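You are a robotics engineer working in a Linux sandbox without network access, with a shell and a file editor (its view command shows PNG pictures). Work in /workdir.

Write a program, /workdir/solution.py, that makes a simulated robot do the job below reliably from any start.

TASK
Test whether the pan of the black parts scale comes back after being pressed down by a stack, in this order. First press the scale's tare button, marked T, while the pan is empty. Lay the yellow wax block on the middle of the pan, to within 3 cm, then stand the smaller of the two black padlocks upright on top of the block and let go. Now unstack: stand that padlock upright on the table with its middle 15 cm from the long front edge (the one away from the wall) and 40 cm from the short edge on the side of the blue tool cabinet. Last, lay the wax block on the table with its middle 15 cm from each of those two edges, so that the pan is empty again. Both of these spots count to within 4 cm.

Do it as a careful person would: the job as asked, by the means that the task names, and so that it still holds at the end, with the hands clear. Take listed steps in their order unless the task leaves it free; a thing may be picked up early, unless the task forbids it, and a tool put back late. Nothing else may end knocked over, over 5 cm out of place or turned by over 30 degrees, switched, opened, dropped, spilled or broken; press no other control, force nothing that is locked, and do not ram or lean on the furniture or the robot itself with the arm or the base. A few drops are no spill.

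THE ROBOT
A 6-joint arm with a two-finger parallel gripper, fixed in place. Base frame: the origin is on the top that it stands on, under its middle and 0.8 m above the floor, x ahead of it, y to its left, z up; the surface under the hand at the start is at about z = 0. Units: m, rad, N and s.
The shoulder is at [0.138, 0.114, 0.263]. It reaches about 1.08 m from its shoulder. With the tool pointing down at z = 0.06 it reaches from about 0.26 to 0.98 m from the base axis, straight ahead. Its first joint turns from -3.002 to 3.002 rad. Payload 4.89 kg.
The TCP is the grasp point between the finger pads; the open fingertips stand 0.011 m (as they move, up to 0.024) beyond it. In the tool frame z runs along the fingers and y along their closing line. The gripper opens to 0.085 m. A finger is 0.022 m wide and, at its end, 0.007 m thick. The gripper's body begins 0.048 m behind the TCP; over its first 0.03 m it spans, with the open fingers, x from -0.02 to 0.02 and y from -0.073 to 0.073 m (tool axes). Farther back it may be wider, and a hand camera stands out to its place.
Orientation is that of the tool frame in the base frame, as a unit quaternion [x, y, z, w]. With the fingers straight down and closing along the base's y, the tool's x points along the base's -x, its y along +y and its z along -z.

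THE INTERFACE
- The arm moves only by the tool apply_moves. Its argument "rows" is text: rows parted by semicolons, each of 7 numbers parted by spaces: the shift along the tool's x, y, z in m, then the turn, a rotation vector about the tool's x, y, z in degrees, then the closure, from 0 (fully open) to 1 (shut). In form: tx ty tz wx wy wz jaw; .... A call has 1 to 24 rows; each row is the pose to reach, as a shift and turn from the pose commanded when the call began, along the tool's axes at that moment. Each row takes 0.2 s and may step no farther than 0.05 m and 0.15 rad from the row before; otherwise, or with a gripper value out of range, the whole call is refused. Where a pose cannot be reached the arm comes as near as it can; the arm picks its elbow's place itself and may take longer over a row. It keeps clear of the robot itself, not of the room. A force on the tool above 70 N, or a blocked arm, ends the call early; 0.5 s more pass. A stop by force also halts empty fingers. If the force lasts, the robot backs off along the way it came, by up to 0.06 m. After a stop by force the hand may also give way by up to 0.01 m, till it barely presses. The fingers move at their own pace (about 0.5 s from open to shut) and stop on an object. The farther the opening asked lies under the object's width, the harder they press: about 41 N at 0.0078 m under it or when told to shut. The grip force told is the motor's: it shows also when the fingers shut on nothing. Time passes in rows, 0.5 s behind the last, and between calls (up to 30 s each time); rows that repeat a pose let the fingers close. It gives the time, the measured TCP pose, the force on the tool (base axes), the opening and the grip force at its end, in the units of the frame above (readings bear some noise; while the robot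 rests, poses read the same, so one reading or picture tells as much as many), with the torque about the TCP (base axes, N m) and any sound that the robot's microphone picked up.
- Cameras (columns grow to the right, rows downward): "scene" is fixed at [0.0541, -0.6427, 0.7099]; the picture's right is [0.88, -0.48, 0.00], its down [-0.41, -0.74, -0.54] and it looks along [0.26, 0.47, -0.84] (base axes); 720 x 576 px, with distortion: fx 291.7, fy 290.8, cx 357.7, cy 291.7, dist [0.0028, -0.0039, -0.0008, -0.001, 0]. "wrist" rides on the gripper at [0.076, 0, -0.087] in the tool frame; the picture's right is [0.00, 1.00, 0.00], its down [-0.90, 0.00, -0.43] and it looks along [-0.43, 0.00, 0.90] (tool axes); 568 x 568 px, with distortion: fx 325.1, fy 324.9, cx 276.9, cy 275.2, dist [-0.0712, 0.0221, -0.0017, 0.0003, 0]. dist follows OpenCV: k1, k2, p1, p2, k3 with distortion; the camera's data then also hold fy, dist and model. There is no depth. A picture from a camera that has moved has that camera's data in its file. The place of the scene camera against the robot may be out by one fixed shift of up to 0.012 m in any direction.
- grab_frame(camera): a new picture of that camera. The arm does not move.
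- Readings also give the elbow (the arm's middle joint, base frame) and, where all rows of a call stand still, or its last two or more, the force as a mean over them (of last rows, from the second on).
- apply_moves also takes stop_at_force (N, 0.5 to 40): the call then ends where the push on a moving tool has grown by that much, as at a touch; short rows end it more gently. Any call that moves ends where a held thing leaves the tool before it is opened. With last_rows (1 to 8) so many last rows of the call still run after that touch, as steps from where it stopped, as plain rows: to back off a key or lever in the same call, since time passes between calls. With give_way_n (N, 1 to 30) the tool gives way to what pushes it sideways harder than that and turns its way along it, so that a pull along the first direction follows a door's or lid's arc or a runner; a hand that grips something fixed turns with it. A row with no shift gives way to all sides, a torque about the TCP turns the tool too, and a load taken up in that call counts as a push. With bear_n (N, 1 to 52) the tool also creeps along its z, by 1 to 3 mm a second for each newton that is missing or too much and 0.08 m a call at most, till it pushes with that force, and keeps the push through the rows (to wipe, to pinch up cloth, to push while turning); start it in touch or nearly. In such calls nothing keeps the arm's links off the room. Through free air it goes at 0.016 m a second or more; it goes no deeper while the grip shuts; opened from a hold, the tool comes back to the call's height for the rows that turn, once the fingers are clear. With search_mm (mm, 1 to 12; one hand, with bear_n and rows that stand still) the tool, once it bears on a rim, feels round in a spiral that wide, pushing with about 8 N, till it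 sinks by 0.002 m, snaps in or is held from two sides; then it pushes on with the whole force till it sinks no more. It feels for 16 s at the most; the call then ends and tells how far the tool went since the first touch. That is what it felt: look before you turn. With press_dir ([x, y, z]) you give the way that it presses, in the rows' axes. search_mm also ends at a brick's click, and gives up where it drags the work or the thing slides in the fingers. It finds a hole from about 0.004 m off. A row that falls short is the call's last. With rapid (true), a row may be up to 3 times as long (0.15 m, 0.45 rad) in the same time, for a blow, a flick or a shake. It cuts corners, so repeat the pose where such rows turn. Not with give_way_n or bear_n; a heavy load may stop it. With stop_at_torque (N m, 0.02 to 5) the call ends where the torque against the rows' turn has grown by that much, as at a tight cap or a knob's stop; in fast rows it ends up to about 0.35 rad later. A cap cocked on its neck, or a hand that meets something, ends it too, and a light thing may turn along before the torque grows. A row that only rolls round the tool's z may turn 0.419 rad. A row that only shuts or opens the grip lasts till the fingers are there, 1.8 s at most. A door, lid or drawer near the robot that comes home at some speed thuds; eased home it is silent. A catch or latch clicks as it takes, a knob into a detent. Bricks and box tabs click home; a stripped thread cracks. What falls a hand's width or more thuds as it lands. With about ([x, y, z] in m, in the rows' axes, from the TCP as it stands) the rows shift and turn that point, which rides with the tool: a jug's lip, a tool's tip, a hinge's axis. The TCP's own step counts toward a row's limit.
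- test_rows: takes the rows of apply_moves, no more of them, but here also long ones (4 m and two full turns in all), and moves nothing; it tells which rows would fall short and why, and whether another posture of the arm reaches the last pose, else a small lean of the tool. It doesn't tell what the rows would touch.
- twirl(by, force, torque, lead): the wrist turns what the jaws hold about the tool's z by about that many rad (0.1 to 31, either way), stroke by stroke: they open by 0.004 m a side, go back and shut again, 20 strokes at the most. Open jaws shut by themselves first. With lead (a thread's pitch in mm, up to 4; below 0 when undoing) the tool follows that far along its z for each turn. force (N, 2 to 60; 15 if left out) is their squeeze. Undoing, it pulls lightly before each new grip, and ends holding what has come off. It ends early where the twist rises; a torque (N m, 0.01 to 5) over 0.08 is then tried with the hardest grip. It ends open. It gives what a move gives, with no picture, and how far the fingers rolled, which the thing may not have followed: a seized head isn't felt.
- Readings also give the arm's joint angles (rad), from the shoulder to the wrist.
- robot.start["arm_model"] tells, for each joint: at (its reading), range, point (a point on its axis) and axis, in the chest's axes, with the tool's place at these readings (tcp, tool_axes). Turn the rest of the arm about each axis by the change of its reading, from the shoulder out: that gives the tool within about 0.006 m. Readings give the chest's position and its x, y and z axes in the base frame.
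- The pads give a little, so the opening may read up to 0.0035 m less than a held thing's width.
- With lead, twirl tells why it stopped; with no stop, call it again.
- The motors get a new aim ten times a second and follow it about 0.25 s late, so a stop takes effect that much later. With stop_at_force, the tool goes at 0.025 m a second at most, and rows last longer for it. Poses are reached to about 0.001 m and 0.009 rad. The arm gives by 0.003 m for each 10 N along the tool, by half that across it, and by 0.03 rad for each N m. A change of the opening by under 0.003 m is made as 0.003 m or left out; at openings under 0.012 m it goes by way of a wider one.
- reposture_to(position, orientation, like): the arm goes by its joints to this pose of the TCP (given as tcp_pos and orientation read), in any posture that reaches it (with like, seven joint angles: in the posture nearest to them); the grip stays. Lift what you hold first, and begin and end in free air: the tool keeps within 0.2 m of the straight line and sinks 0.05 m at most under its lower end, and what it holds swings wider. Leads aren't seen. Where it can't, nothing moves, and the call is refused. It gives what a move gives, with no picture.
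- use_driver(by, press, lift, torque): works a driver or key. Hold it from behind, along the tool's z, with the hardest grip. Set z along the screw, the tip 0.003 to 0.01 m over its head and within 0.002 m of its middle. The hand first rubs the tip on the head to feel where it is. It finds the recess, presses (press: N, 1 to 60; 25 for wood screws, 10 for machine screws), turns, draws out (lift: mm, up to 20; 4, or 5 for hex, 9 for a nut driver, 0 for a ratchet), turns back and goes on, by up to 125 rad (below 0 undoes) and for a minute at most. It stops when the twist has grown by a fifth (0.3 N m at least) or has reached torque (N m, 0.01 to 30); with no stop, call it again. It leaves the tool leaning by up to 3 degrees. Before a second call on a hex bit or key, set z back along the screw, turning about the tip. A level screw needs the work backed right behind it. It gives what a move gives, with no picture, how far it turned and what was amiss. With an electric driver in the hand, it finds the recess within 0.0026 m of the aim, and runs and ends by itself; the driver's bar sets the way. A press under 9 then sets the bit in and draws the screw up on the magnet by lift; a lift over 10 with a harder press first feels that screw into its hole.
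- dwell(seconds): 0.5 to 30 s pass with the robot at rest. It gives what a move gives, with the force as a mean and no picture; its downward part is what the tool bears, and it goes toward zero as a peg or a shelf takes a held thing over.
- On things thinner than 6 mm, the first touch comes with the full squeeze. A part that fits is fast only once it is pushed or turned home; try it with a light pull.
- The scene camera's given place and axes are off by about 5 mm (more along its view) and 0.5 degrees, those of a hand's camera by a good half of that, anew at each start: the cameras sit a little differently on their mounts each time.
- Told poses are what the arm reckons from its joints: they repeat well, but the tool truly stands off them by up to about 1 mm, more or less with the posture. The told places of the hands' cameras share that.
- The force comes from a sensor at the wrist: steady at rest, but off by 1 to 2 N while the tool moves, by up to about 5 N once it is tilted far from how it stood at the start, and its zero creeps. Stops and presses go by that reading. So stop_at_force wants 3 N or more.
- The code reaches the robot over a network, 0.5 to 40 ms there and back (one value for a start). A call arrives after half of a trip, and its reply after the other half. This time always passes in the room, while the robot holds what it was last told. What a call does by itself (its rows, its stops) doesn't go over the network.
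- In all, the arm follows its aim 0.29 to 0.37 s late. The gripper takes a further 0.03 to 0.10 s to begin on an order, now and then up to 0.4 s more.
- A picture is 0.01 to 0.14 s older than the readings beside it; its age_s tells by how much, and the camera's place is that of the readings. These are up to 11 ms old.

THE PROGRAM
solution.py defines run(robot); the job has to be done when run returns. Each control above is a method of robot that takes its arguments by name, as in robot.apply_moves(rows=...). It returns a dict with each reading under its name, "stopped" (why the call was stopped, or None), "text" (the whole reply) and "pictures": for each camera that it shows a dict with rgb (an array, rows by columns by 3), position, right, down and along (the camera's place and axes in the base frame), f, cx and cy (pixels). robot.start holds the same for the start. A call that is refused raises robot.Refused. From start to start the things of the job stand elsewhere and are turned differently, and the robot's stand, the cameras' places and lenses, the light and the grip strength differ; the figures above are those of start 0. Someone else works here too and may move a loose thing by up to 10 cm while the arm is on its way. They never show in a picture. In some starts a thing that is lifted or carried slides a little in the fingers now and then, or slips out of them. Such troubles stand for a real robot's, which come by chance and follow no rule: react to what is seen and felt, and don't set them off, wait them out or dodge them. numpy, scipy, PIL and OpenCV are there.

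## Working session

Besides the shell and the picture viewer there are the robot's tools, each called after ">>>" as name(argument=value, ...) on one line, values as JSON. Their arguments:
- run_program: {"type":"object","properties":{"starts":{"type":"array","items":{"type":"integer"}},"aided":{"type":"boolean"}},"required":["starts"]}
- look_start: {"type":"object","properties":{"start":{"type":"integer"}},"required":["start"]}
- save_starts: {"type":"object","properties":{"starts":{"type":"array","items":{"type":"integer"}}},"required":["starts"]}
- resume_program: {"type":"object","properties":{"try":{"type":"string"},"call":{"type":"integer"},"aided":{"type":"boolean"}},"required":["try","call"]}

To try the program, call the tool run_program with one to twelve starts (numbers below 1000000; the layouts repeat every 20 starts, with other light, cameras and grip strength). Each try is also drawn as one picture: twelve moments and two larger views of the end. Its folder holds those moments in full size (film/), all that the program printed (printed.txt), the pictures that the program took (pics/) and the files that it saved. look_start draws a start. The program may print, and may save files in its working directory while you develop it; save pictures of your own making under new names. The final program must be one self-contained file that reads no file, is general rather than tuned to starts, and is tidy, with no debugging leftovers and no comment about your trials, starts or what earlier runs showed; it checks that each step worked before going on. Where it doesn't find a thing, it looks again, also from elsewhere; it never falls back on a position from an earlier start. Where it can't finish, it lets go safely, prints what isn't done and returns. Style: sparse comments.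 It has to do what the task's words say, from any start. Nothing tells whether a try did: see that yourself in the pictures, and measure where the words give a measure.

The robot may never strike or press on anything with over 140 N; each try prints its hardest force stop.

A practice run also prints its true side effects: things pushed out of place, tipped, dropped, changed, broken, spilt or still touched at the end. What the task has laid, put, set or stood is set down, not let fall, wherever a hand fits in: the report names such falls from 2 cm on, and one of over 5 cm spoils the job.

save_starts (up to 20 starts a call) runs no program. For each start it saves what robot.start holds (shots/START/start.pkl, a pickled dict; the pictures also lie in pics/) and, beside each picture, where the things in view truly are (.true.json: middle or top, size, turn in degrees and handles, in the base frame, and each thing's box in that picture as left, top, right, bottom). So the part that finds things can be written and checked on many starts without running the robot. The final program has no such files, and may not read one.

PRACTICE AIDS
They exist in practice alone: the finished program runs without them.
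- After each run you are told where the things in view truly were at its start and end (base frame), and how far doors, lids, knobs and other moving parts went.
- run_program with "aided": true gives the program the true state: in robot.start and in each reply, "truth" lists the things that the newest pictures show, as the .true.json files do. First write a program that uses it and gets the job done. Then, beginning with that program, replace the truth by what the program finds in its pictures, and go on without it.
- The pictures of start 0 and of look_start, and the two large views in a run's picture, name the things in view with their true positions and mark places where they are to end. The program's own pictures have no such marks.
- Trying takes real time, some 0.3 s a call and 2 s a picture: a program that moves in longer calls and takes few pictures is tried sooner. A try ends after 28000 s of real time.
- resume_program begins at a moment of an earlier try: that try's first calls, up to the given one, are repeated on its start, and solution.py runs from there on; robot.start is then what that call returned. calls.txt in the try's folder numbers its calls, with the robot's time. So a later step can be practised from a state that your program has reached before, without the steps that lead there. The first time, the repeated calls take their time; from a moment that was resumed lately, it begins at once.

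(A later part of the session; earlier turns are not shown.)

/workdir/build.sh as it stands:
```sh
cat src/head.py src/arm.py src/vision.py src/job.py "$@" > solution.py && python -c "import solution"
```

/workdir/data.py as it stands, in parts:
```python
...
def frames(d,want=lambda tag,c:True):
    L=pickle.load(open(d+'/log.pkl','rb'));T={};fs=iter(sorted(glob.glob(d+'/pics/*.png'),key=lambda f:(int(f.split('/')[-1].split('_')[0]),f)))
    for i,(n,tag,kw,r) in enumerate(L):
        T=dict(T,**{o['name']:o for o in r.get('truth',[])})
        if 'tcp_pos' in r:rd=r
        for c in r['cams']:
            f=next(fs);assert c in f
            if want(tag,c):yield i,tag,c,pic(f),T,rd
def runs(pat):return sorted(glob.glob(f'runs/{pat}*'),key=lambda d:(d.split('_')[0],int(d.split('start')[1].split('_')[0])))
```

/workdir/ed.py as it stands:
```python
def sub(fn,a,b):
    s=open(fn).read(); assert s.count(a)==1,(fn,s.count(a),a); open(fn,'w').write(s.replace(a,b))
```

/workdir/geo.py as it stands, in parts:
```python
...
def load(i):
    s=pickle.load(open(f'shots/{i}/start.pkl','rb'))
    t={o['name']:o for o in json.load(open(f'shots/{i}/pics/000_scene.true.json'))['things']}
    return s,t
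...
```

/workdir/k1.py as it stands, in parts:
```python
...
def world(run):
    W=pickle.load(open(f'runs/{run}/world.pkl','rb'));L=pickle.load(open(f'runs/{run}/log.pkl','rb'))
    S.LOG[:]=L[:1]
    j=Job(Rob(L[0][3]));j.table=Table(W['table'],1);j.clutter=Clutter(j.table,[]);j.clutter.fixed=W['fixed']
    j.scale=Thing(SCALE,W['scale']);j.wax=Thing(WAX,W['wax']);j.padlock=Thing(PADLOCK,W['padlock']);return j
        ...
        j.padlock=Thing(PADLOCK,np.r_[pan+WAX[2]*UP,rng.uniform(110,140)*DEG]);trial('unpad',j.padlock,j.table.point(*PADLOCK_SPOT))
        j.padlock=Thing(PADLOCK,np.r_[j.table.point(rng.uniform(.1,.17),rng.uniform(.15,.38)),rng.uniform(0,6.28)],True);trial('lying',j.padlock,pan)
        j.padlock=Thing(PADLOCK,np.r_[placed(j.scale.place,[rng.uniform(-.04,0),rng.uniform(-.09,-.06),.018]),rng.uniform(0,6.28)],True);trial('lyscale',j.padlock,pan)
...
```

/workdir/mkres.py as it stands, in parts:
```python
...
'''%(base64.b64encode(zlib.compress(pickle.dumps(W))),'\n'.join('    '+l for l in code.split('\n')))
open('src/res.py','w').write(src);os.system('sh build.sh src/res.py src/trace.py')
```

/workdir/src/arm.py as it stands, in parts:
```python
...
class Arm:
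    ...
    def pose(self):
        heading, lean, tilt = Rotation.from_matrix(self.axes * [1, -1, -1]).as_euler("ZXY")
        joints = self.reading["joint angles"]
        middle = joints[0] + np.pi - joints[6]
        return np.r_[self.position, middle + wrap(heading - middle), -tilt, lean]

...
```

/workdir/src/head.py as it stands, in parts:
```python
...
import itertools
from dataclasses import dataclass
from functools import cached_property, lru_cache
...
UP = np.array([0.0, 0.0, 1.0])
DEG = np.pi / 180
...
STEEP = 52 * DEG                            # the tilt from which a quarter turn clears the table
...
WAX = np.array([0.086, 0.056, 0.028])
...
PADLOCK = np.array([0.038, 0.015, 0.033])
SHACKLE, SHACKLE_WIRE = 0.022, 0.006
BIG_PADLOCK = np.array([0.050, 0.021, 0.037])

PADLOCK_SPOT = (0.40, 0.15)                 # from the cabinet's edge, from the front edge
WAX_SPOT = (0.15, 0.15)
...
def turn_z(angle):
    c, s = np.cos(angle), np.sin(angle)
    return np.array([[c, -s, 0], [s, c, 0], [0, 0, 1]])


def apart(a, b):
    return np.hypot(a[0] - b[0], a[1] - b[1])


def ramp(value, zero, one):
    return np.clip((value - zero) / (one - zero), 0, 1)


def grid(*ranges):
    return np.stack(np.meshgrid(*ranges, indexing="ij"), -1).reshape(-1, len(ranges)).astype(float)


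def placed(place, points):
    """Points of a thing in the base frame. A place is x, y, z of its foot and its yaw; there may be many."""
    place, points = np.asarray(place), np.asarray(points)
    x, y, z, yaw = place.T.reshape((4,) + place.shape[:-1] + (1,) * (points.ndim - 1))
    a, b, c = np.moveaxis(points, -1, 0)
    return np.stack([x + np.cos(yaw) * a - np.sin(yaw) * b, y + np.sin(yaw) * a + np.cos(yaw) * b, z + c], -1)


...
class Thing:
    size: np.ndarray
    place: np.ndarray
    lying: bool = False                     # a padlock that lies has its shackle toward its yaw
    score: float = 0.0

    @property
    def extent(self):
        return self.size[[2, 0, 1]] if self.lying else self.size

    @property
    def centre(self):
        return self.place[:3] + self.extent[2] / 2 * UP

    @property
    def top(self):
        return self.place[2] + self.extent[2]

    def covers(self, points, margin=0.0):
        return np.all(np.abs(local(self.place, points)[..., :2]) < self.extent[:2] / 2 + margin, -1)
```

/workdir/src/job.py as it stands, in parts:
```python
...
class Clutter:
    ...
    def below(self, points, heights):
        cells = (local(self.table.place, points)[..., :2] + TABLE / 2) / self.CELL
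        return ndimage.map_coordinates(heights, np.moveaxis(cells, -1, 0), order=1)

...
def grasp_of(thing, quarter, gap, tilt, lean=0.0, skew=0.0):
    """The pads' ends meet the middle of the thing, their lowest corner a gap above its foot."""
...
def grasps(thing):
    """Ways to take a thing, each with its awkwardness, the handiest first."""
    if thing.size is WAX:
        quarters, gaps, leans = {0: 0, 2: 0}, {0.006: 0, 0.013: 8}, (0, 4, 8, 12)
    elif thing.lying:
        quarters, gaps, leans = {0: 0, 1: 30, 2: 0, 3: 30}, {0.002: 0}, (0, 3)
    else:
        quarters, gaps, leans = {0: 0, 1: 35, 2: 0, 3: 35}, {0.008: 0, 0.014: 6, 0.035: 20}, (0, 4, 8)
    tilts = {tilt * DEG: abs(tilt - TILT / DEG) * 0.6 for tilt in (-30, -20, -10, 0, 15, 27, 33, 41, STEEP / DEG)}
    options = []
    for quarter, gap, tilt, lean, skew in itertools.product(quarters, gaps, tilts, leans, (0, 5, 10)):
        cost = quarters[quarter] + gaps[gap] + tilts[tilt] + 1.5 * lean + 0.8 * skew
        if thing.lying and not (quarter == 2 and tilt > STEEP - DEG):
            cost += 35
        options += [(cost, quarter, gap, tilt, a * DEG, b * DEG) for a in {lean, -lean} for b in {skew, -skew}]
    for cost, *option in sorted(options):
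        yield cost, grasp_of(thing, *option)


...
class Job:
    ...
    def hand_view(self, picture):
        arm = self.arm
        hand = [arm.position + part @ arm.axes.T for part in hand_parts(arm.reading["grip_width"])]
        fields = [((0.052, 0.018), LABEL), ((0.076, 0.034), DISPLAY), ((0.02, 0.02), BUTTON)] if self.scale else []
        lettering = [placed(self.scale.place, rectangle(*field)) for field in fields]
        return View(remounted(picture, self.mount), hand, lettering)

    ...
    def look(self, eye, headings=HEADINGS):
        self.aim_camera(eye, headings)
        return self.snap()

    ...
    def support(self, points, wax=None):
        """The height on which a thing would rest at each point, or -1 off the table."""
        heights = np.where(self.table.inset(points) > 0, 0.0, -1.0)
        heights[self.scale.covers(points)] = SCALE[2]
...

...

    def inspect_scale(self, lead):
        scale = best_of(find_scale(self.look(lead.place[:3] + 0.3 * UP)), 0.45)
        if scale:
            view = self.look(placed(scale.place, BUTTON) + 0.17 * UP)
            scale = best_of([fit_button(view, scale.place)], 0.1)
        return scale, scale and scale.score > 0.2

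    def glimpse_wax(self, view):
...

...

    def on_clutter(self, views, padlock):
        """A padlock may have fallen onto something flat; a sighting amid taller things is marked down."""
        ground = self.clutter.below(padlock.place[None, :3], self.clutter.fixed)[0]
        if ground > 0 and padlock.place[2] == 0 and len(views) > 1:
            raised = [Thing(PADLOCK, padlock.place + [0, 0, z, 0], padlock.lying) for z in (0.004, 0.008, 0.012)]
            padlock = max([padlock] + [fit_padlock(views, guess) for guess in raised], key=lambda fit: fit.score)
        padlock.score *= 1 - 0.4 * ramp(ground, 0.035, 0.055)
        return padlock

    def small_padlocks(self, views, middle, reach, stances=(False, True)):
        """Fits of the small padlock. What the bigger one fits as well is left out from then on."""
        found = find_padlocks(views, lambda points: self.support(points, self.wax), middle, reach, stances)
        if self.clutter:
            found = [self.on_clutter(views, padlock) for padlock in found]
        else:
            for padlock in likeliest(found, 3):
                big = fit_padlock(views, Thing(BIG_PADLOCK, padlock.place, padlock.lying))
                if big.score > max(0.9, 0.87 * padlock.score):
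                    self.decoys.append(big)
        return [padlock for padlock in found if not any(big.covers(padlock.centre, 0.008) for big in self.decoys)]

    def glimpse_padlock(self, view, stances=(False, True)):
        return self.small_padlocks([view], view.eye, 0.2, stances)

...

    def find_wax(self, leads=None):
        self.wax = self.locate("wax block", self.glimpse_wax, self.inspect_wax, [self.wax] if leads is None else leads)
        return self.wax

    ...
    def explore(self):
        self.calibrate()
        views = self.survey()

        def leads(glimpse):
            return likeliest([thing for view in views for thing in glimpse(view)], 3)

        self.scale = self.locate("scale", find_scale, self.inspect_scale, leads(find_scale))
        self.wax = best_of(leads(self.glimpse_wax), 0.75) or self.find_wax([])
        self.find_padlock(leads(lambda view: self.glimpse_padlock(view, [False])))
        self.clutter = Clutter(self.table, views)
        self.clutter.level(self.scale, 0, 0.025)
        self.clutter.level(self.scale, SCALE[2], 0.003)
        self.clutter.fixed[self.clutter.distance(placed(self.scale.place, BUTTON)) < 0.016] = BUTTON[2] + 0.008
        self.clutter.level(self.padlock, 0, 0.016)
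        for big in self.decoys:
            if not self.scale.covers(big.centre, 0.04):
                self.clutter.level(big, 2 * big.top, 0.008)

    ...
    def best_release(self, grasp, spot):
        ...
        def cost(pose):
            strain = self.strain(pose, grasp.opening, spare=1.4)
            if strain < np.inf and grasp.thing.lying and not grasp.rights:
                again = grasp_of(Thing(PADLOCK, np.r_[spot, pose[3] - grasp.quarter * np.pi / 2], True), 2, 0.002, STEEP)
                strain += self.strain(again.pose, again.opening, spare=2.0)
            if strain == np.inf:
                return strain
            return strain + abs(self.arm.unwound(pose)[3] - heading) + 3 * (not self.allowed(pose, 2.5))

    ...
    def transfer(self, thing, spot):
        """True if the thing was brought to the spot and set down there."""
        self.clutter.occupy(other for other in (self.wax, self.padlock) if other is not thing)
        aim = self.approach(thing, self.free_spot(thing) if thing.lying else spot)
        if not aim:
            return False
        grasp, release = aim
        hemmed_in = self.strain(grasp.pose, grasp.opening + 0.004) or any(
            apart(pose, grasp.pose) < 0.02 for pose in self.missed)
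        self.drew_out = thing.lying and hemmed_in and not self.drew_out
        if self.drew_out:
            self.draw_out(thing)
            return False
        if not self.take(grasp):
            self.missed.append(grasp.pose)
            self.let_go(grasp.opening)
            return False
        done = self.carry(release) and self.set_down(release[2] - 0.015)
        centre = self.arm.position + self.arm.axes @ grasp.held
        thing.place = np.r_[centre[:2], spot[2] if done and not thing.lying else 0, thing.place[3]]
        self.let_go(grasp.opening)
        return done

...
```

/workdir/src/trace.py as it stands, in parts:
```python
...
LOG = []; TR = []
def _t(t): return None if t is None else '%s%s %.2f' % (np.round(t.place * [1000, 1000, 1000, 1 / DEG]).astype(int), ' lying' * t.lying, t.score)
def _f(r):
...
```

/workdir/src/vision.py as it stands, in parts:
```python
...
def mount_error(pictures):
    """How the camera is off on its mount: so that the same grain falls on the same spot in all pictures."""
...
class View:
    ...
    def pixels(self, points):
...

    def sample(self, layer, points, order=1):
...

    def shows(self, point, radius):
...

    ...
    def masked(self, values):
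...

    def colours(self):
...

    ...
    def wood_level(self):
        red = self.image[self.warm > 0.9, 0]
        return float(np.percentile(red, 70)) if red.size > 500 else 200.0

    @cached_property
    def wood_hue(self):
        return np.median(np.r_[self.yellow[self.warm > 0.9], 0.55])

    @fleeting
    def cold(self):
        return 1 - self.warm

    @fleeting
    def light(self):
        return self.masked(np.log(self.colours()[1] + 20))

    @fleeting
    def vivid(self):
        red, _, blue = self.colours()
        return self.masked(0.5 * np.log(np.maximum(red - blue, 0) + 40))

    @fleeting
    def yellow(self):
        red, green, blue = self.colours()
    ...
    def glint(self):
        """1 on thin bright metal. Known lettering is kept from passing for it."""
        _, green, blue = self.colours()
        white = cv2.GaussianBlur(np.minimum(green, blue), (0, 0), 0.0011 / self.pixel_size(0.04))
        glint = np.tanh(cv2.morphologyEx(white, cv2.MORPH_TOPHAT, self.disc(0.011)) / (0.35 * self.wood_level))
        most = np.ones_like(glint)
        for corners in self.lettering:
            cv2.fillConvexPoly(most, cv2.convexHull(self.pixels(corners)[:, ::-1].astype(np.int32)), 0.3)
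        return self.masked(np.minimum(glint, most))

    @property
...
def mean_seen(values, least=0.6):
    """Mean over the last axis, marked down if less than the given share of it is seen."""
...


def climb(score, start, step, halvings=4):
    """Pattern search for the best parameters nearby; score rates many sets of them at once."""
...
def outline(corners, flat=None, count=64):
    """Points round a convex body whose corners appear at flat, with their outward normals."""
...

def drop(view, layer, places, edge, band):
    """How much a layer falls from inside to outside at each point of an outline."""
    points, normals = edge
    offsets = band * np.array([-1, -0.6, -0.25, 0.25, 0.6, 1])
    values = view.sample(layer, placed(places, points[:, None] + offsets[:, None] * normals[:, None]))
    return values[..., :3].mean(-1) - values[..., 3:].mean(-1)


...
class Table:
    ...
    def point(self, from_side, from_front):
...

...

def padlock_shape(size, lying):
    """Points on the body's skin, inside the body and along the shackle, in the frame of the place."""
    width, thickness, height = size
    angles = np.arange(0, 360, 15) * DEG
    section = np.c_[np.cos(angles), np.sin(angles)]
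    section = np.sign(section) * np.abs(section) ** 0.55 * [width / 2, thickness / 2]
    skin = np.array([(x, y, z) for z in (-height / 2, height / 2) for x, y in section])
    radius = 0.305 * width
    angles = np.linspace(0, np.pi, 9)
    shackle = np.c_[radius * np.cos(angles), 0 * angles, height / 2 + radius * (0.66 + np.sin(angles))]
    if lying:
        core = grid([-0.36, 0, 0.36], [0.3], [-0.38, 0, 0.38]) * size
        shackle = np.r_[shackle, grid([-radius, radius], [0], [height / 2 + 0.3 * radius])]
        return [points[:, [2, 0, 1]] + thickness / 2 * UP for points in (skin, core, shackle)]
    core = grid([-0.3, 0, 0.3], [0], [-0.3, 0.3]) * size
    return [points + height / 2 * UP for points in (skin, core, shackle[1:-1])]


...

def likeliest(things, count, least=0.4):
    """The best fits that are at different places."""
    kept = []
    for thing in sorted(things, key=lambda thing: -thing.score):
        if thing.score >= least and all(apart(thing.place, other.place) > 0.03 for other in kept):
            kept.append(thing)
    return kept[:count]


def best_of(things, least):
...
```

View /workdir/v/a.png

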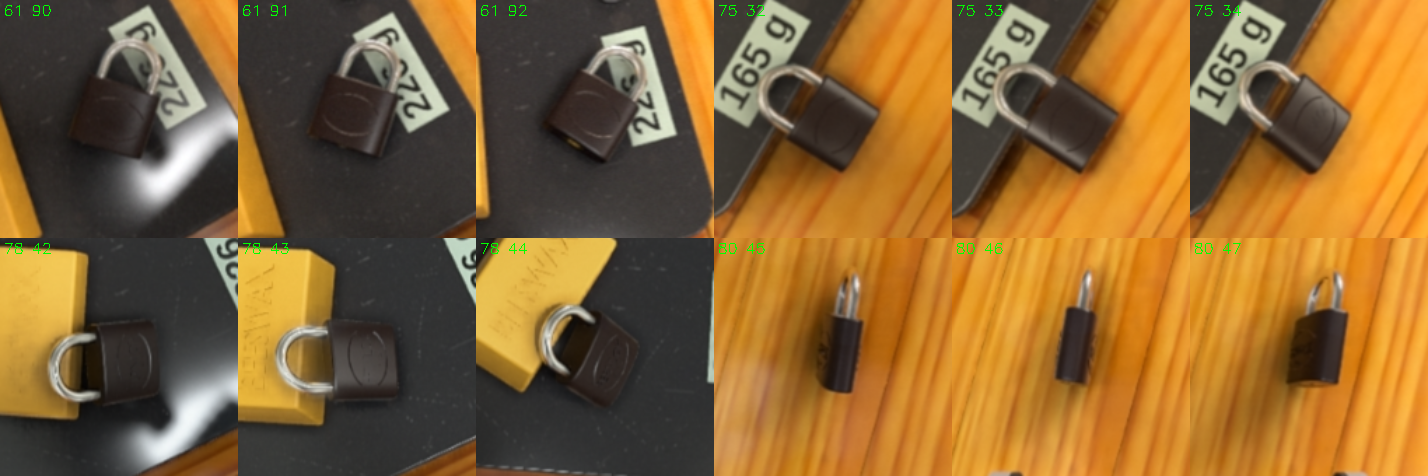

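```bash
cd /workdir; cp -r src src_012; python - <<'EOF'
from ed import sub
H,V,J='src/head.py','src/vision.py','src/job.py'
sub(H,'from dataclasses import dataclass','from dataclasses import dataclass, replace')
sub(H,'''BIG_PADLOCK = np.array([0.050, 0.021, 0.037])
''','''BIG_PADLOCK = np.array([0.050, 0.021, 0.037])
UPRIGHT, FLAT, PROPPED, ON_EDGE = STANCES = (0, 0), (90, 90), (90, 65), (0, 90)   # spin, then tip toward the yaw
''')
sub(H,'''    lying: bool = False                     # a padlock that lies has its shackle toward its yaw
    score: float = 0.0

    @property
    def extent(self):
        return self.size[[2, 0, 1]] if self.lying else self.size
''','''    stance: tuple = UPRIGHT
    score: float = 0.0

    @property
    def lying(self):
        return self.stance != UPRIGHT

    @property
    def extent(self):
        return self.size[{UPRIGHT: [0, 1, 2], ON_EDGE: [2, 1, 0]}.get(self.stance, [2, 0, 1])]
''')
sub(V,'''    @fleeting
    def glint(self):''','''    @fleeting
    def tint(self):
        """A padlock's black is a little browner than the scale's."""
        red, green, _ = self.colours()
        return self.masked(cv2.GaussianBlur(np.log((red + 15) / (green + 15)), (0, 0), 1.2))

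    @fleeting
    def glint(self):''')
s=open(V).read()
i=s.index('def padlock_shape'); j=s.index('def likeliest')
s=s[:i]+'''def padlock_shape(size, stance):
    """Points on the body's skin, inside the body and along the shackle, in the frame of the place."""
    width, thickness, height = size
    angles = np.arange(0, 360, 15) * DEG
    section = np.c_[np.cos(angles), np.sin(angles)]
    section = np.sign(section) * np.abs(section) ** 0.55 * [width / 2, thickness / 2]
    skin = np.array([(x, y, z) for z in (-height / 2, height / 2) for x, y in section])
    radius = 0.305 * width
    angles = np.linspace(0, np.pi, 9)
    shackle = np.c_[radius * np.cos(angles), 0 * angles, height / 2 + radius * (0.66 + np.sin(angles))]
    if stance == UPRIGHT:
        core, shackle = grid([-0.3, 0, 0.3], [0], [-0.3, 0.3]) * size, shackle[1:-1]
    else:
        core = grid([-0.36, 0, 0.36], [0], [-0.38, 0, 0.38]) * size
        shackle = np.r_[shackle, grid([-radius, radius], [0], [height / 2 + 0.3 * radius])]
    turn = Rotation.from_euler("zy", stance, degrees=True)
    return [turn.apply(points) - turn.apply(skin)[:, 2].min() * UP for points in (skin, core, shackle)]


def padlock_likeness(views, core, shackle, outlined):
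    """Up to 1 for a bright shackle on a dark body, up to 2 if that body also stands out from its ground."""
    shiny = [mean_seen(view.sample("glint", shackle), 0.8) for view in views]
    dark = [mean_seen(view.sample("dark", core), 0.8) for view in views]
    return ((np.mean(shiny, 0) + np.min(shiny, 0)) / 2 + np.mean(outlined, 0)) * ramp(np.mean(dark, 0), 0.4, 0.8)


def standing_out(view, places, edge, band, depths=(1, 0.6, 0.25)):
    dark, dim, tint = (drop(view, layer, places, edge, band, depths) for layer in ("dark", "dim", "tint"))
    return mean_seen(np.maximum((dark + np.tanh(dim / 0.5)) / 2, 0.8 * np.tanh(tint / 0.08)), 0.8)


def fit_padlock(views, padlock):
    count = len(views)
    views = [view for view in views if view.shows(padlock.centre, 0.012)] or views
    skin, core, shackle = padlock_shape(padlock.size, padlock.stance)
    place = padlock.place
    for band in (0.005, 0.003):
        edges = [outline(skin, view.pixels(placed(place, skin)) @ turn_z(place[3] - view.yaw)[:2, :2], 40)
                 for view in views]

        def score(places):
            outlined = [standing_out(view, places, edge, band) for view, edge in zip(views, edges)]
            return padlock_likeness(views, placed(places, core), placed(places, shackle), outlined)
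        place, fit = climb(score, place, [band / 2, band / 2, 0, 6 * DEG], 3)
    return replace(padlock, place=place, score=fit * np.sqrt(len(views) / count))


def find_padlocks(views, support, middle, reach, stances):
    """The best fits of the small padlock round a point."""
    steps = np.arange(-reach, reach, 0.003)
    spots = grid(middle[0] + steps, middle[1] + steps, [0], [0])
    spots[:, 2] = support(spots[:, :3])
    spots = spots[spots[:, 2] >= 0]
    near = placed(spots, grid([-0.005, 0.005], [-0.005, 0.005], [0.012]))
    spots = spots[mean_seen(np.concatenate([view.sample("dark", near) for view in views], -1), 0.5) > 0.3]
    found = []
    for stance in stances if len(spots) else ():
        skin, core, shackle = padlock_shape(PADLOCK, stance)
        edge = outline(skin * [1, 1, 0] + skin[:, 2].mean() * UP, count=12)
        turns = grid([0], [0], [0], np.arange(0, 180 if stance == UPRIGHT else 360, 12) * DEG)
        scores = np.array([padlock_likeness(views, placed(spots + turn, core), placed(spots + turn, shackle),
                                            [0.6 * standing_out(views[0], spots + turn, edge, 0.005, [1])])
                           for turn in turns])
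        best = scores.max(0)
        for _ in range(5):
            k = np.argmax(best)
            if best[k] < 0.15:
                break
            found.append(fit_padlock(views, Thing(PADLOCK, spots[k] + turns[scores[:, k].argmax()], stance)))
            best[np.linalg.norm(spots - spots[k], axis=1) < 0.012] = 0
    return found


'''+s[j:]
open(V,'w').write(s)
sub(V,'''def drop(view, layer, places, edge, band):''','''def drop(view, layer, places, edge, band, depths=(1, 0.6, 0.25)):''')
sub(V,'''    offsets = band * np.array([-1, -0.6, -0.25, 0.25, 0.6, 1])
    values = view.sample(layer, placed(places, points[:, None] + offsets[:, None] * normals[:, None]))
    return values[..., :3].mean(-1) - values[..., 3:].mean(-1)
''','''    offsets = band * np.array(depths)[:, None] * normals[:, None]
    values = view.sample(layer, placed(places, [points[:, None] - offsets, points[:, None] + offsets])).mean(-1)
    return values[..., 0, :] - values[..., 1, :]
''')
sub(V,'''        most = np.ones_like(glint)
        for corners in self.lettering:
            cv2.fillConvexPoly(most, cv2.convexHull(self.pixels(corners)[:, ::-1].astype(np.int32)), 0.3)
        return self.masked(np.minimum(glint, most))
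''','''        for corners in self.lettering:
            cv2.fillConvexPoly(glint, cv2.convexHull(self.pixels(corners)[:, ::-1].astype(np.int32)), 0.2)
        return self.masked(glint)
''')
sub(J,'''            raised = [Thing(PADLOCK, padlock.place + [0, 0, z, 0], padlock.lying) for z in (0.004, 0.008, 0.012)]''','''            raised = [replace(padlock, place=padlock.place + [0, 0, z, 0]) for z in (0.005, 0.009)]''')
sub(J,'if ground > 0 and padlock.place[2] == 0 and len(views) > 1:','if ground > 0 and padlock.place[2] == 0 and padlock.score > 0.4 and len(views) > 1:')
sub(J,'def small_padlocks(self, views, middle, reach, stances=(False, True)):','def small_padlocks(self, views, middle, reach, stances=STANCES):')
sub(J,'Thing(BIG_PADLOCK, padlock.place, padlock.lying)','replace(padlock, size=BIG_PADLOCK)')
sub(J,'def glimpse_padlock(self, view, stances=(False, True)):','def glimpse_padlock(self, view, stances=(UPRIGHT, FLAT)):')
sub(J,'self.glimpse_padlock(view, [False])','self.glimpse_padlock(view, [UPRIGHT])')
sub(J,'''                again = grasp_of(Thing(PADLOCK, np.r_[spot, pose[3] - grasp.quarter * np.pi / 2], True), 2, 0.002, STEEP)
''','''                laid = replace(grasp.thing, place=np.r_[spot, pose[3] - grasp.quarter * np.pi / 2])
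                again = grasp_of(laid, 2, 0.002, STEEP)
''')
sub(J,'{0: 0, 1: 30, 2: 0, 3: 30}, {0.002: 0}, (0, 3)','{0: 0, 1: 30, 2: 0, 3: 30}, {thing.extent[2] * 0.4 - 0.004: 0}, (0, 3)')
sub(J,'self.drew_out = thing.lying and hemmed_in','self.drew_out = thing.stance in (FLAT, PROPPED) and hemmed_in')
sub('src/trace.py',"' lying' * t.lying","{UPRIGHT: '', FLAT: ' lying', PROPPED: ' lyingP', ON_EDGE: ' lyingE'}[t.stance]")
EOF
sed -i 's/rng.uniform(0,6.28)\],True)/rng.uniform(0,6.28)],FLAT)/g' k1.py
sh build.sh src/stress.py src/trace.py
cat > e14.py <<'EOF'
import sys,os,re
os.environ['OMP_NUM_THREADS']='1';os.environ['OPENBLAS_NUM_THREADS']='1'
from k1 import *
from data import frames,runs
import multiprocessing as mp
cv2.setNumThreads(1)
def one(d):
    if not os.path.exists(d+'/trace.txt'):return []
    j=world(d[5:]);W=pickle.load(open(d+'/world.pkl','rb'))
    if 'mount' not in W:
        W['mount']=mount_error([f[3] for f in itertools.islice(frames(d),18) if f[2]=='wrist']);pickle.dump(W,open(d+'/world.pkl','wb'))
    j.mount=W['mount'];want={int(l.split()[1][1:]) for l in open(d+'/trace.txt') if 'inspect_padlock' in l}
    j.decoys=[Thing(BIG_PADLOCK,np.r_[placed(j.table.place,[.235,.037,0]),-37*DEG])]
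    F=[];seen=[];out=[]
    for k,f in enumerate(itertools.islice(frames(d),330)):
        F=F[-2:]+[f]
        if k not in want:continue
        T=f[4];t=T['small padlock'];eye=F[0][3]['position'];key=np.r_[eye[:2],t['centre']] if apart(eye,t['centre'])<.15 else np.r_[eye[:2],0,0,0]
        if any(np.abs(key-o).max()<(.012 if key[2] else .06) for o in seen):continue
        seen.append(key);V=[]
        for g in F: j.arm.reading=g[5];V.append(j.hand_view(g[3]))
        w=T['wax block'];j.wax=Thing(WAX,np.r_[w['centre'][:2],w['foot_top_z'][0],w['yaw']*DEG])
        t0=time.process_time();found=j.small_padlocks(V,V[0].eye,.15)
        out.append((d[5:],k,t,apart(eye,t['centre']),found,bool(j.scale.covers(np.array(t['centre']))),time.process_time()-t0))
    return out
if __name__=='__main__':
    R=sum(mp.Pool(2).map(one,sum([runs(p) for p in sys.argv[1:]],[]),1),[]);pickle.dump(R,open('e14.pkl','wb'))
EOF
cat > r14.py <<'EOF'
from k1 import *
R=pickle.load(open('e14.pkl','rb'));G=collections.defaultdict(list);FP=[]
for run,k,t,dist,found,onscale,dt in R:
    c=t['centre'];near=[f for f in found if apart(f.place,c)<.04];far=[f for f in found if apart(f.place,c)>=.04]
    if far: b=max(far,key=lambda f:f.score);FP.append((b.score,run[2:3]+run[9:],k,S._t(b)))
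    if dist>.06:continue
    b=max(near,key=lambda f:f.score,default=None)
    kind=('up' if t['tilt']<5 else 'ly' if t['tilt']>85 else 'prop')+('W' if c[2]>.05 else 'S' if onscale else 'T')
    G[kind].append(b.score if b else 0)
    alt=max([f.score for f in near if b and f.lying!=b.lying],default=0);G['alt'+kind].append(alt/(b.score if b else 1))
    if not b or apart(b.place,c)>.005 or b.lying!=(t['tilt']>30) or b.score<.95 or b.stance in(PROPPED,ON_EDGE): print(run,k,kind,S._t(b),c,t['tilt'])
for k,v in sorted(G.items()):print(k,len(v),np.round(np.percentile(v,[0,50,100]),2))
for f in sorted(FP)[::-1][:14]:print(f[1:])
print('cpu',np.percentile([r[-1] for r in R],[50,100]))
EOF
timeout 570 python e14.py 012 && python r14.py
```

```text
012_start75 34 propT [ 843 -506    0   45] lyingP 0.97 [0.842, -0.505, 0.013] 70
012_start75 38 propT [ 842 -506    0   44] lyingP 1.00 [0.842, -0.505, 0.013] 70
012_start75 76 propT [ 818 -480    0   52] lyingP 1.25 [0.817, -0.479, 0.013] 70
012_start78 44 propS [ 881 -296   18   26] lyingP 1.20 [0.881, -0.297, 0.033] 59
012_start78 52 propS [ 881 -296   18  384] lyingP 1.20 [0.881, -0.297, 0.033] 59
012_start78 56 propS [ 881 -296   18  385] lyingP 1.20 [0.881, -0.297, 0.033] 59
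012_start78 146 propS [ 882 -294   18   26] lyingP 1.14 [0.881, -0.297, 0.033] 59
012_start78 191 propS [ 882 -297   18  385] lyingP 1.18 [0.881, -0.297, 0.033] 59
012_start80 47 lyT [ 597 -473    0  320] lyingE 1.02 [0.597, -0.472, 0.019] 90
012_start80 51 lyT [ 597 -473    0  321] lyingE 1.02 [0.597, -0.472, 0.019] 90
altlyS 8 [0.   0.37 0.43]
altlyT 13 [0.31 0.36 0.67]
altpropS 5 [0.45 0.49 0.55]
altpropT 3 [0.47 0.58 0.6 ]
altupS 1 [0.47 0.47 0.47]
altupT 19 [0.46 0.5  0.53]
altupW 7 [0.35 0.4  0.49]
lyS 8 [0.96 1.21 1.46]
lyT 13 [0.96 1.33 1.48]
propS 5 [1.14 1.2  1.2 ]
propT 3 [0.97 1.   1.25]
upS 1 [1.24 1.24 1.24]
upT 19 [1.03 1.17 1.29]
upW 7 [1.21 1.28 1.33]
('261', 113, '[139 292   0 256] lyingE 0.90')
('278', 77, '[ 64 359   0 263] lyingE 0.83')
('278', 80, '[380 468   0  45] lyingE 0.79')
('278', 225, '[ 910 -304   18  105] lyingE 0.75')
('280', 90, '[ 877 -331   18  156] lyingE 0.73')
('261', 49, '[ 882 -374   18   34] lyingE 0.72')
('282', 32, '[ 914 -353   18  154] lyingE 0.69')
('261', 88, '[ 935 -472   18   40] lyingE 0.66')
('278', 137, '[128 119   0  66] lyingE 0.63')
('282', 36, '[ 908 -350   18  179] lyingE 0.63')
('261', 103, '[ 862 -282    0   50] 0.56')
('278', 173, '[ 675 -134    5   63] lyingE 0.55')
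('275', 76, '[ 864 -490   18  132] lyingE 0.51')
('280', 79, '[ 878 -408   18  135] lying 0.50')
cpu [3.16770502 7.93222002]
```

```bash
cd /workdir; python - <<'EOF'
from ed import sub
H,V,J='src/head.py','src/vision.py','src/job.py'
s=open(J).read()
i=s.index('    def on_clutter'); j=s.index('    def find_wax(self')
s=s[:i]+'''    def weighed(self, views, padlock):
        """A padlock may have fallen onto something flat, but what stood there before is not to be taken for it."""
        ground = self.clutter.below(padlock.place[None, :3], self.clutter.fixed)[0]
        if ground > 0 and padlock.place[2] == 0:
            if ground > 0.045 or apart(padlock.place, self.padlock.place) > 0.15:
                padlock.score *= 0.6
            elif padlock.score > 0.4:
                raised = [replace(padlock, place=padlock.place + [0, 0, z, 0]) for z in (0.005, 0.009)]
                padlock = best_of([padlock] + [fit_padlock(views, guess) for guess in raised], 0)
        return replace(padlock, score=padlock.score * (0.85 if padlock.stance == ON_EDGE else 1))

    def small_padlocks(self, views, middle, reach, stances):
        """Fits of the small padlock. What the bigger one fits as well is left out from then on."""
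        def undisputed():
            return [padlock for padlock in found if not any(big.covers(padlock.centre, 0.008) for big in self.decoys)]

        found = find_padlocks(views, lambda points: self.support(points, self.wax), middle, reach, stances)
        if self.clutter:
            return [self.weighed(views, padlock) for padlock in undisputed()]
        for padlock in likeliest(undisputed(), 3):
            big = fit_padlock(views, replace(padlock, size=BIG_PADLOCK))
            if big.score > max(0.9, 0.87 * padlock.score):
                self.decoys.append(big)
        return undisputed()

    def glimpse_padlock(self, view, stances=(UPRIGHT, FLAT)):
        return self.small_padlocks([view], view.eye, 0.2, stances)

    def inspect_padlock(self, lead):
        for _ in range(3):
            eye = lead.place[:3] + 0.235 * UP
            views = [self.look(eye)]
            heading = self.arm.pose[3]
            views += [self.look(eye + turn_z(heading) @ [-0.06, side, 0], [heading]) for side in (-0.06, 0.06)]
            if apart(self.wax.place, eye) < 0.15:
                self.wax = best_of(self.glimpse_wax(views[0]), 0.55) or self.wax
            lead = best_of(self.small_padlocks(views, eye, 0.15, STANCES if self.clutter else STANCES[:2]), 0.45)
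            if not lead or apart(lead.place, eye) < 0.05:
                break
        return lead, lead and lead.score > 0.8

'''+s[j:]
open(J,'w').write(s)
sub('e14.py','found=j.small_padlocks(V,V[0].eye,.15)','found=j.small_padlocks(V,V[0].eye,.15,STANCES)')
EOF
sh build.sh src/stress.py src/trace.py
cat > e15.py <<'EOF'
# explore-phase check on the survey pictures and all inspections, without the clutter map
import sys,os
os.environ['OMP_NUM_THREADS']='1';os.environ['OPENBLAS_NUM_THREADS']='1'
from k1 import *
from data import frames,runs
import multiprocessing as mp
cv2.setNumThreads(1)
def one(d):
    if not os.path.exists(d+'/trace.txt'):return ''
    j=world(d[5:]);W=pickle.load(open(d+'/world.pkl','rb'));j.mount=W['mount'];j.clutter=None;tp=j.padlock.place;sc=j.scale
    tr=open(d+'/trace.txt').readlines();ks=int([l for l in tr if 'inspect_scale' in l][0].split()[1][1:]);want=[int(l.split()[1][1:]) for l in tr[:[i for i,l in enumerate(tr) if 'explore' in l][0]] if 'inspect_padlock' in l]
    found=[];F=[];o='';rs=[];rb=[];bp=placed(j.table.place,[.235,.037,0])
    for k,f in enumerate(itertools.islice(frames(d),max(want)+1)):
        F=F[-2:]+[f]
        if f[2]=='wrist' and (6 if d[5:8]>='012' else 2)<=k<ks-1:
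            j.arm.reading=f[5];j.scale=None;v=j.hand_view(f[3]);j.scale=sc;j.decoys,old=[],j.decoys
            raw=find_padlocks([v],j.support,v.eye,.2,[UPRIGHT])
            for p in likeliest(raw,3):
                b=fit_padlock([v],replace(p,size=BIG_PADLOCK))
                if apart(p.place,tp)<.02: rs.append(b.score/p.score)
                if apart(p.place,bp)<.03: rb.append((round(b.score/p.score,2),round(b.score,2)))
            j.decoys=old;found+=j.glimpse_padlock(v,[UPRIGHT])
        if k in want:
            V=[]
            for g in F: j.arm.reading=g[5];V.append(j.hand_view(g[3]))
            b=best_of(j.small_padlocks(V,V[0].eye,.15,STANCES[:2]),.6)
            if b:o+=' %s%.2f'%('+' if apart(b.place,tp)<.02 else 'FALSE%s'%S._f(b.place[:2]),b.score)
    return '%s leads %s small<=%.2f big>=%s | %s'%(d[5:],['%s%.2f'%('+' if apart(l.place,tp)<.02 else 'B' if apart(l.place,bp)<.03 else '-',l.score) for l in likeliest(found,3)],max(rs,default=0),tuple(map(float,min(rb,default=(0,0)))),o)
if __name__=='__main__':
    print('\n'.join(filter(None,mp.Pool(2).map(one,sum([runs(p) for p in sys.argv[1:]],[]),1))))
EOF
(python e14.py 009 010 && python r14.py; python e15.py 009 010 012) > o1.txt 2>&1; cat o1.txt
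```

```text
009_start19 31 upT [ 424 -138    0   44] 0.44 [0.423, -0.136, 0.024] 0
010_start71 30 lyT [ 474 -153    0  216] lying 0.83 [0.473, -0.152, 0.009] 86
altlyS 1 [0. 0. 0.]
altlyT 2 [0.39 0.45 0.51]
altupT 43 [0.37 0.41 0.76]
altupW 23 [0.   0.37 0.46]
lyS 1 [1.22 1.22 1.22]
lyT 2 [0.83 1.04 1.26]
upT 43 [0.44 1.18 1.33]
upW 23 [1.2  1.31 1.41]
('069', 102, '[119 129   0  20] lyingP 0.77')
('919', 190, '[ 850 -401   18  118] lyingE 0.61')
('919', 42, '[ 830 -246    0   56] 0.61')
('069', 22, '[1093 -151    0   47] 0.58')
('063', 16, '[383 194   0 276] lyingE 0.56')
('061', 47, '[ 866 -277    0   57] 0.53')
('914', 19, '[408 187   9 296] lyingE 0.51')
('919', 92, '[ 911 -447   18  135] lying 0.49')
('929', 27, '[ 810 -339   18  316] lying 0.48')
('069', 177, '[ 811 -337   18  321] lying 0.48')
('063', 35, '[ 812 -339   18  320] lying 0.48')
('96', 26, '[ 881 -406   18  134] lying 0.47')
('919', 182, '[ 916 -442   18  135] lying 0.47')
('919', 170, '[ 703 -219    0   96] 0.47')
cpu [2.03438248 5.66948845]
009_start2 leads ['+1.29', '-0.91', '-0.82'] small<=0.85 big>=(0.98, 1.0) |  +1.16
009_start6 leads ['+1.15', '-0.88', '-0.81'] small<=0.74 big>=(0.95, 0.8) |  +1.00
009_start8 leads ['+1.13', '-0.94', '-0.90'] small<=0.72 big>=(1.11, 1.06) |  +1.09
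009_start12 leads ['+1.05', 'B1.01', '-0.83'] small<=0.70 big>=(0.6, 0.61) |  +1.11
009_start14 leads ['+1.41', '-0.90', '-0.80'] small<=0.67 big>=(1.02, 1.36) |  +1.17
009_start19 leads ['+1.27', '-0.84', '-0.77'] small<=0.80 big>=(1.04, 1.06) |  +1.08
009_start27 leads ['+1.13', '-1.11', '-0.98'] small<=1.21 big>=(0.73, 0.43) | 
009_start29 leads ['+1.25', '-0.81', '-0.80'] small<=0.70 big>=(1.1, 1.42) |  +1.24
010_start61 leads ['+0.98', '-0.84', '-0.83'] small<=0.67 big>=(0.98, 1.07) |  +1.09
010_start63 leads ['+1.29', '-0.96', '-0.80'] small<=0.68 big>=(1.08, 1.36) |  +1.08
010_start64 leads ['+1.07', '-0.89', '-0.87'] small<=0.73 big>=(0.97, 0.91) |  +1.15
010_start65 leads ['+1.15', '-0.82', '-0.81'] small<=0.70 big>=(1.05, 1.4) |  +1.16
010_start67 leads ['+1.43', 'B1.05', '-0.85'] small<=0.77 big>=(0.74, 0.78) |  +1.14
010_start69 leads ['+1.23', '-0.82', '-0.78'] small<=0.67 big>=(0.93, 0.83) |  +1.09 FALSE[1093 -151]0.96 +1.13 FALSE[1093 -149]1.02 FALSE[1094 -151]1.00 FALSE[1093 -149]1.02 +1.10 FALSE[128 118]0.77
010_start70 leads ['+1.26', '-0.88', '-0.86'] small<=0.72 big>=(1.01, 0.9) |  +1.08
010_start71 leads ['+1.09', '-0.90', '-0.87'] small<=0.63 big>=(1.01, 1.07) |  +1.21
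010_start73 leads ['+1.40', '-0.90', '-0.69'] small<=0.75 big>=(1.13, 1.07) |  +1.06
010_start75 leads ['+1.08', '-0.91', '-0.68'] small<=0.72 big>=(1.05, 0.97) |  +1.05
010_start76 leads ['+1.10', '-0.87', '-0.78'] small<=0.67 big>=(1.05, 1.39) |  +1.15
010_start77 leads ['+1.13', '-0.89', '-0.87'] small<=0.73 big>=(0.95, 0.92) |  +1.13
012_start61 leads ['+0.97', '-0.82', '-0.77'] small<=0.70 big>=(0.99, 1.12) |  +1.04
012_start69 leads ['+1.29', '-0.82', '-0.72'] small<=0.67 big>=(0.98, 0.91) |  +1.11
012_start75 leads ['+0.97', '-0.91', '-0.83'] small<=0.72 big>=(1.02, 1.06) |  +1.03
012_start78 leads ['+1.39', '-0.93', '-0.83'] small<=0.71 big>=(1.11, 1.39) |  +1.17
012_start80 leads ['+1.21', '-0.87', '-0.81'] small<=0.75 big>=(1.03, 1.19) |  +1.14
012_start82 leads ['+1.26', '-0.88', '-0.84'] small<=0.87 big>=(1.03, 1.44) |  +1.15
012_start87 leads ['+0.99', '-0.90', '-0.89'] small<=0.66 big>=(0.98, 1.01) |  +1.06
012_start96 leads ['+1.06', '-0.89', '-0.84'] small<=0.65 big>=(1.11, 1.12) |  +1.13
```

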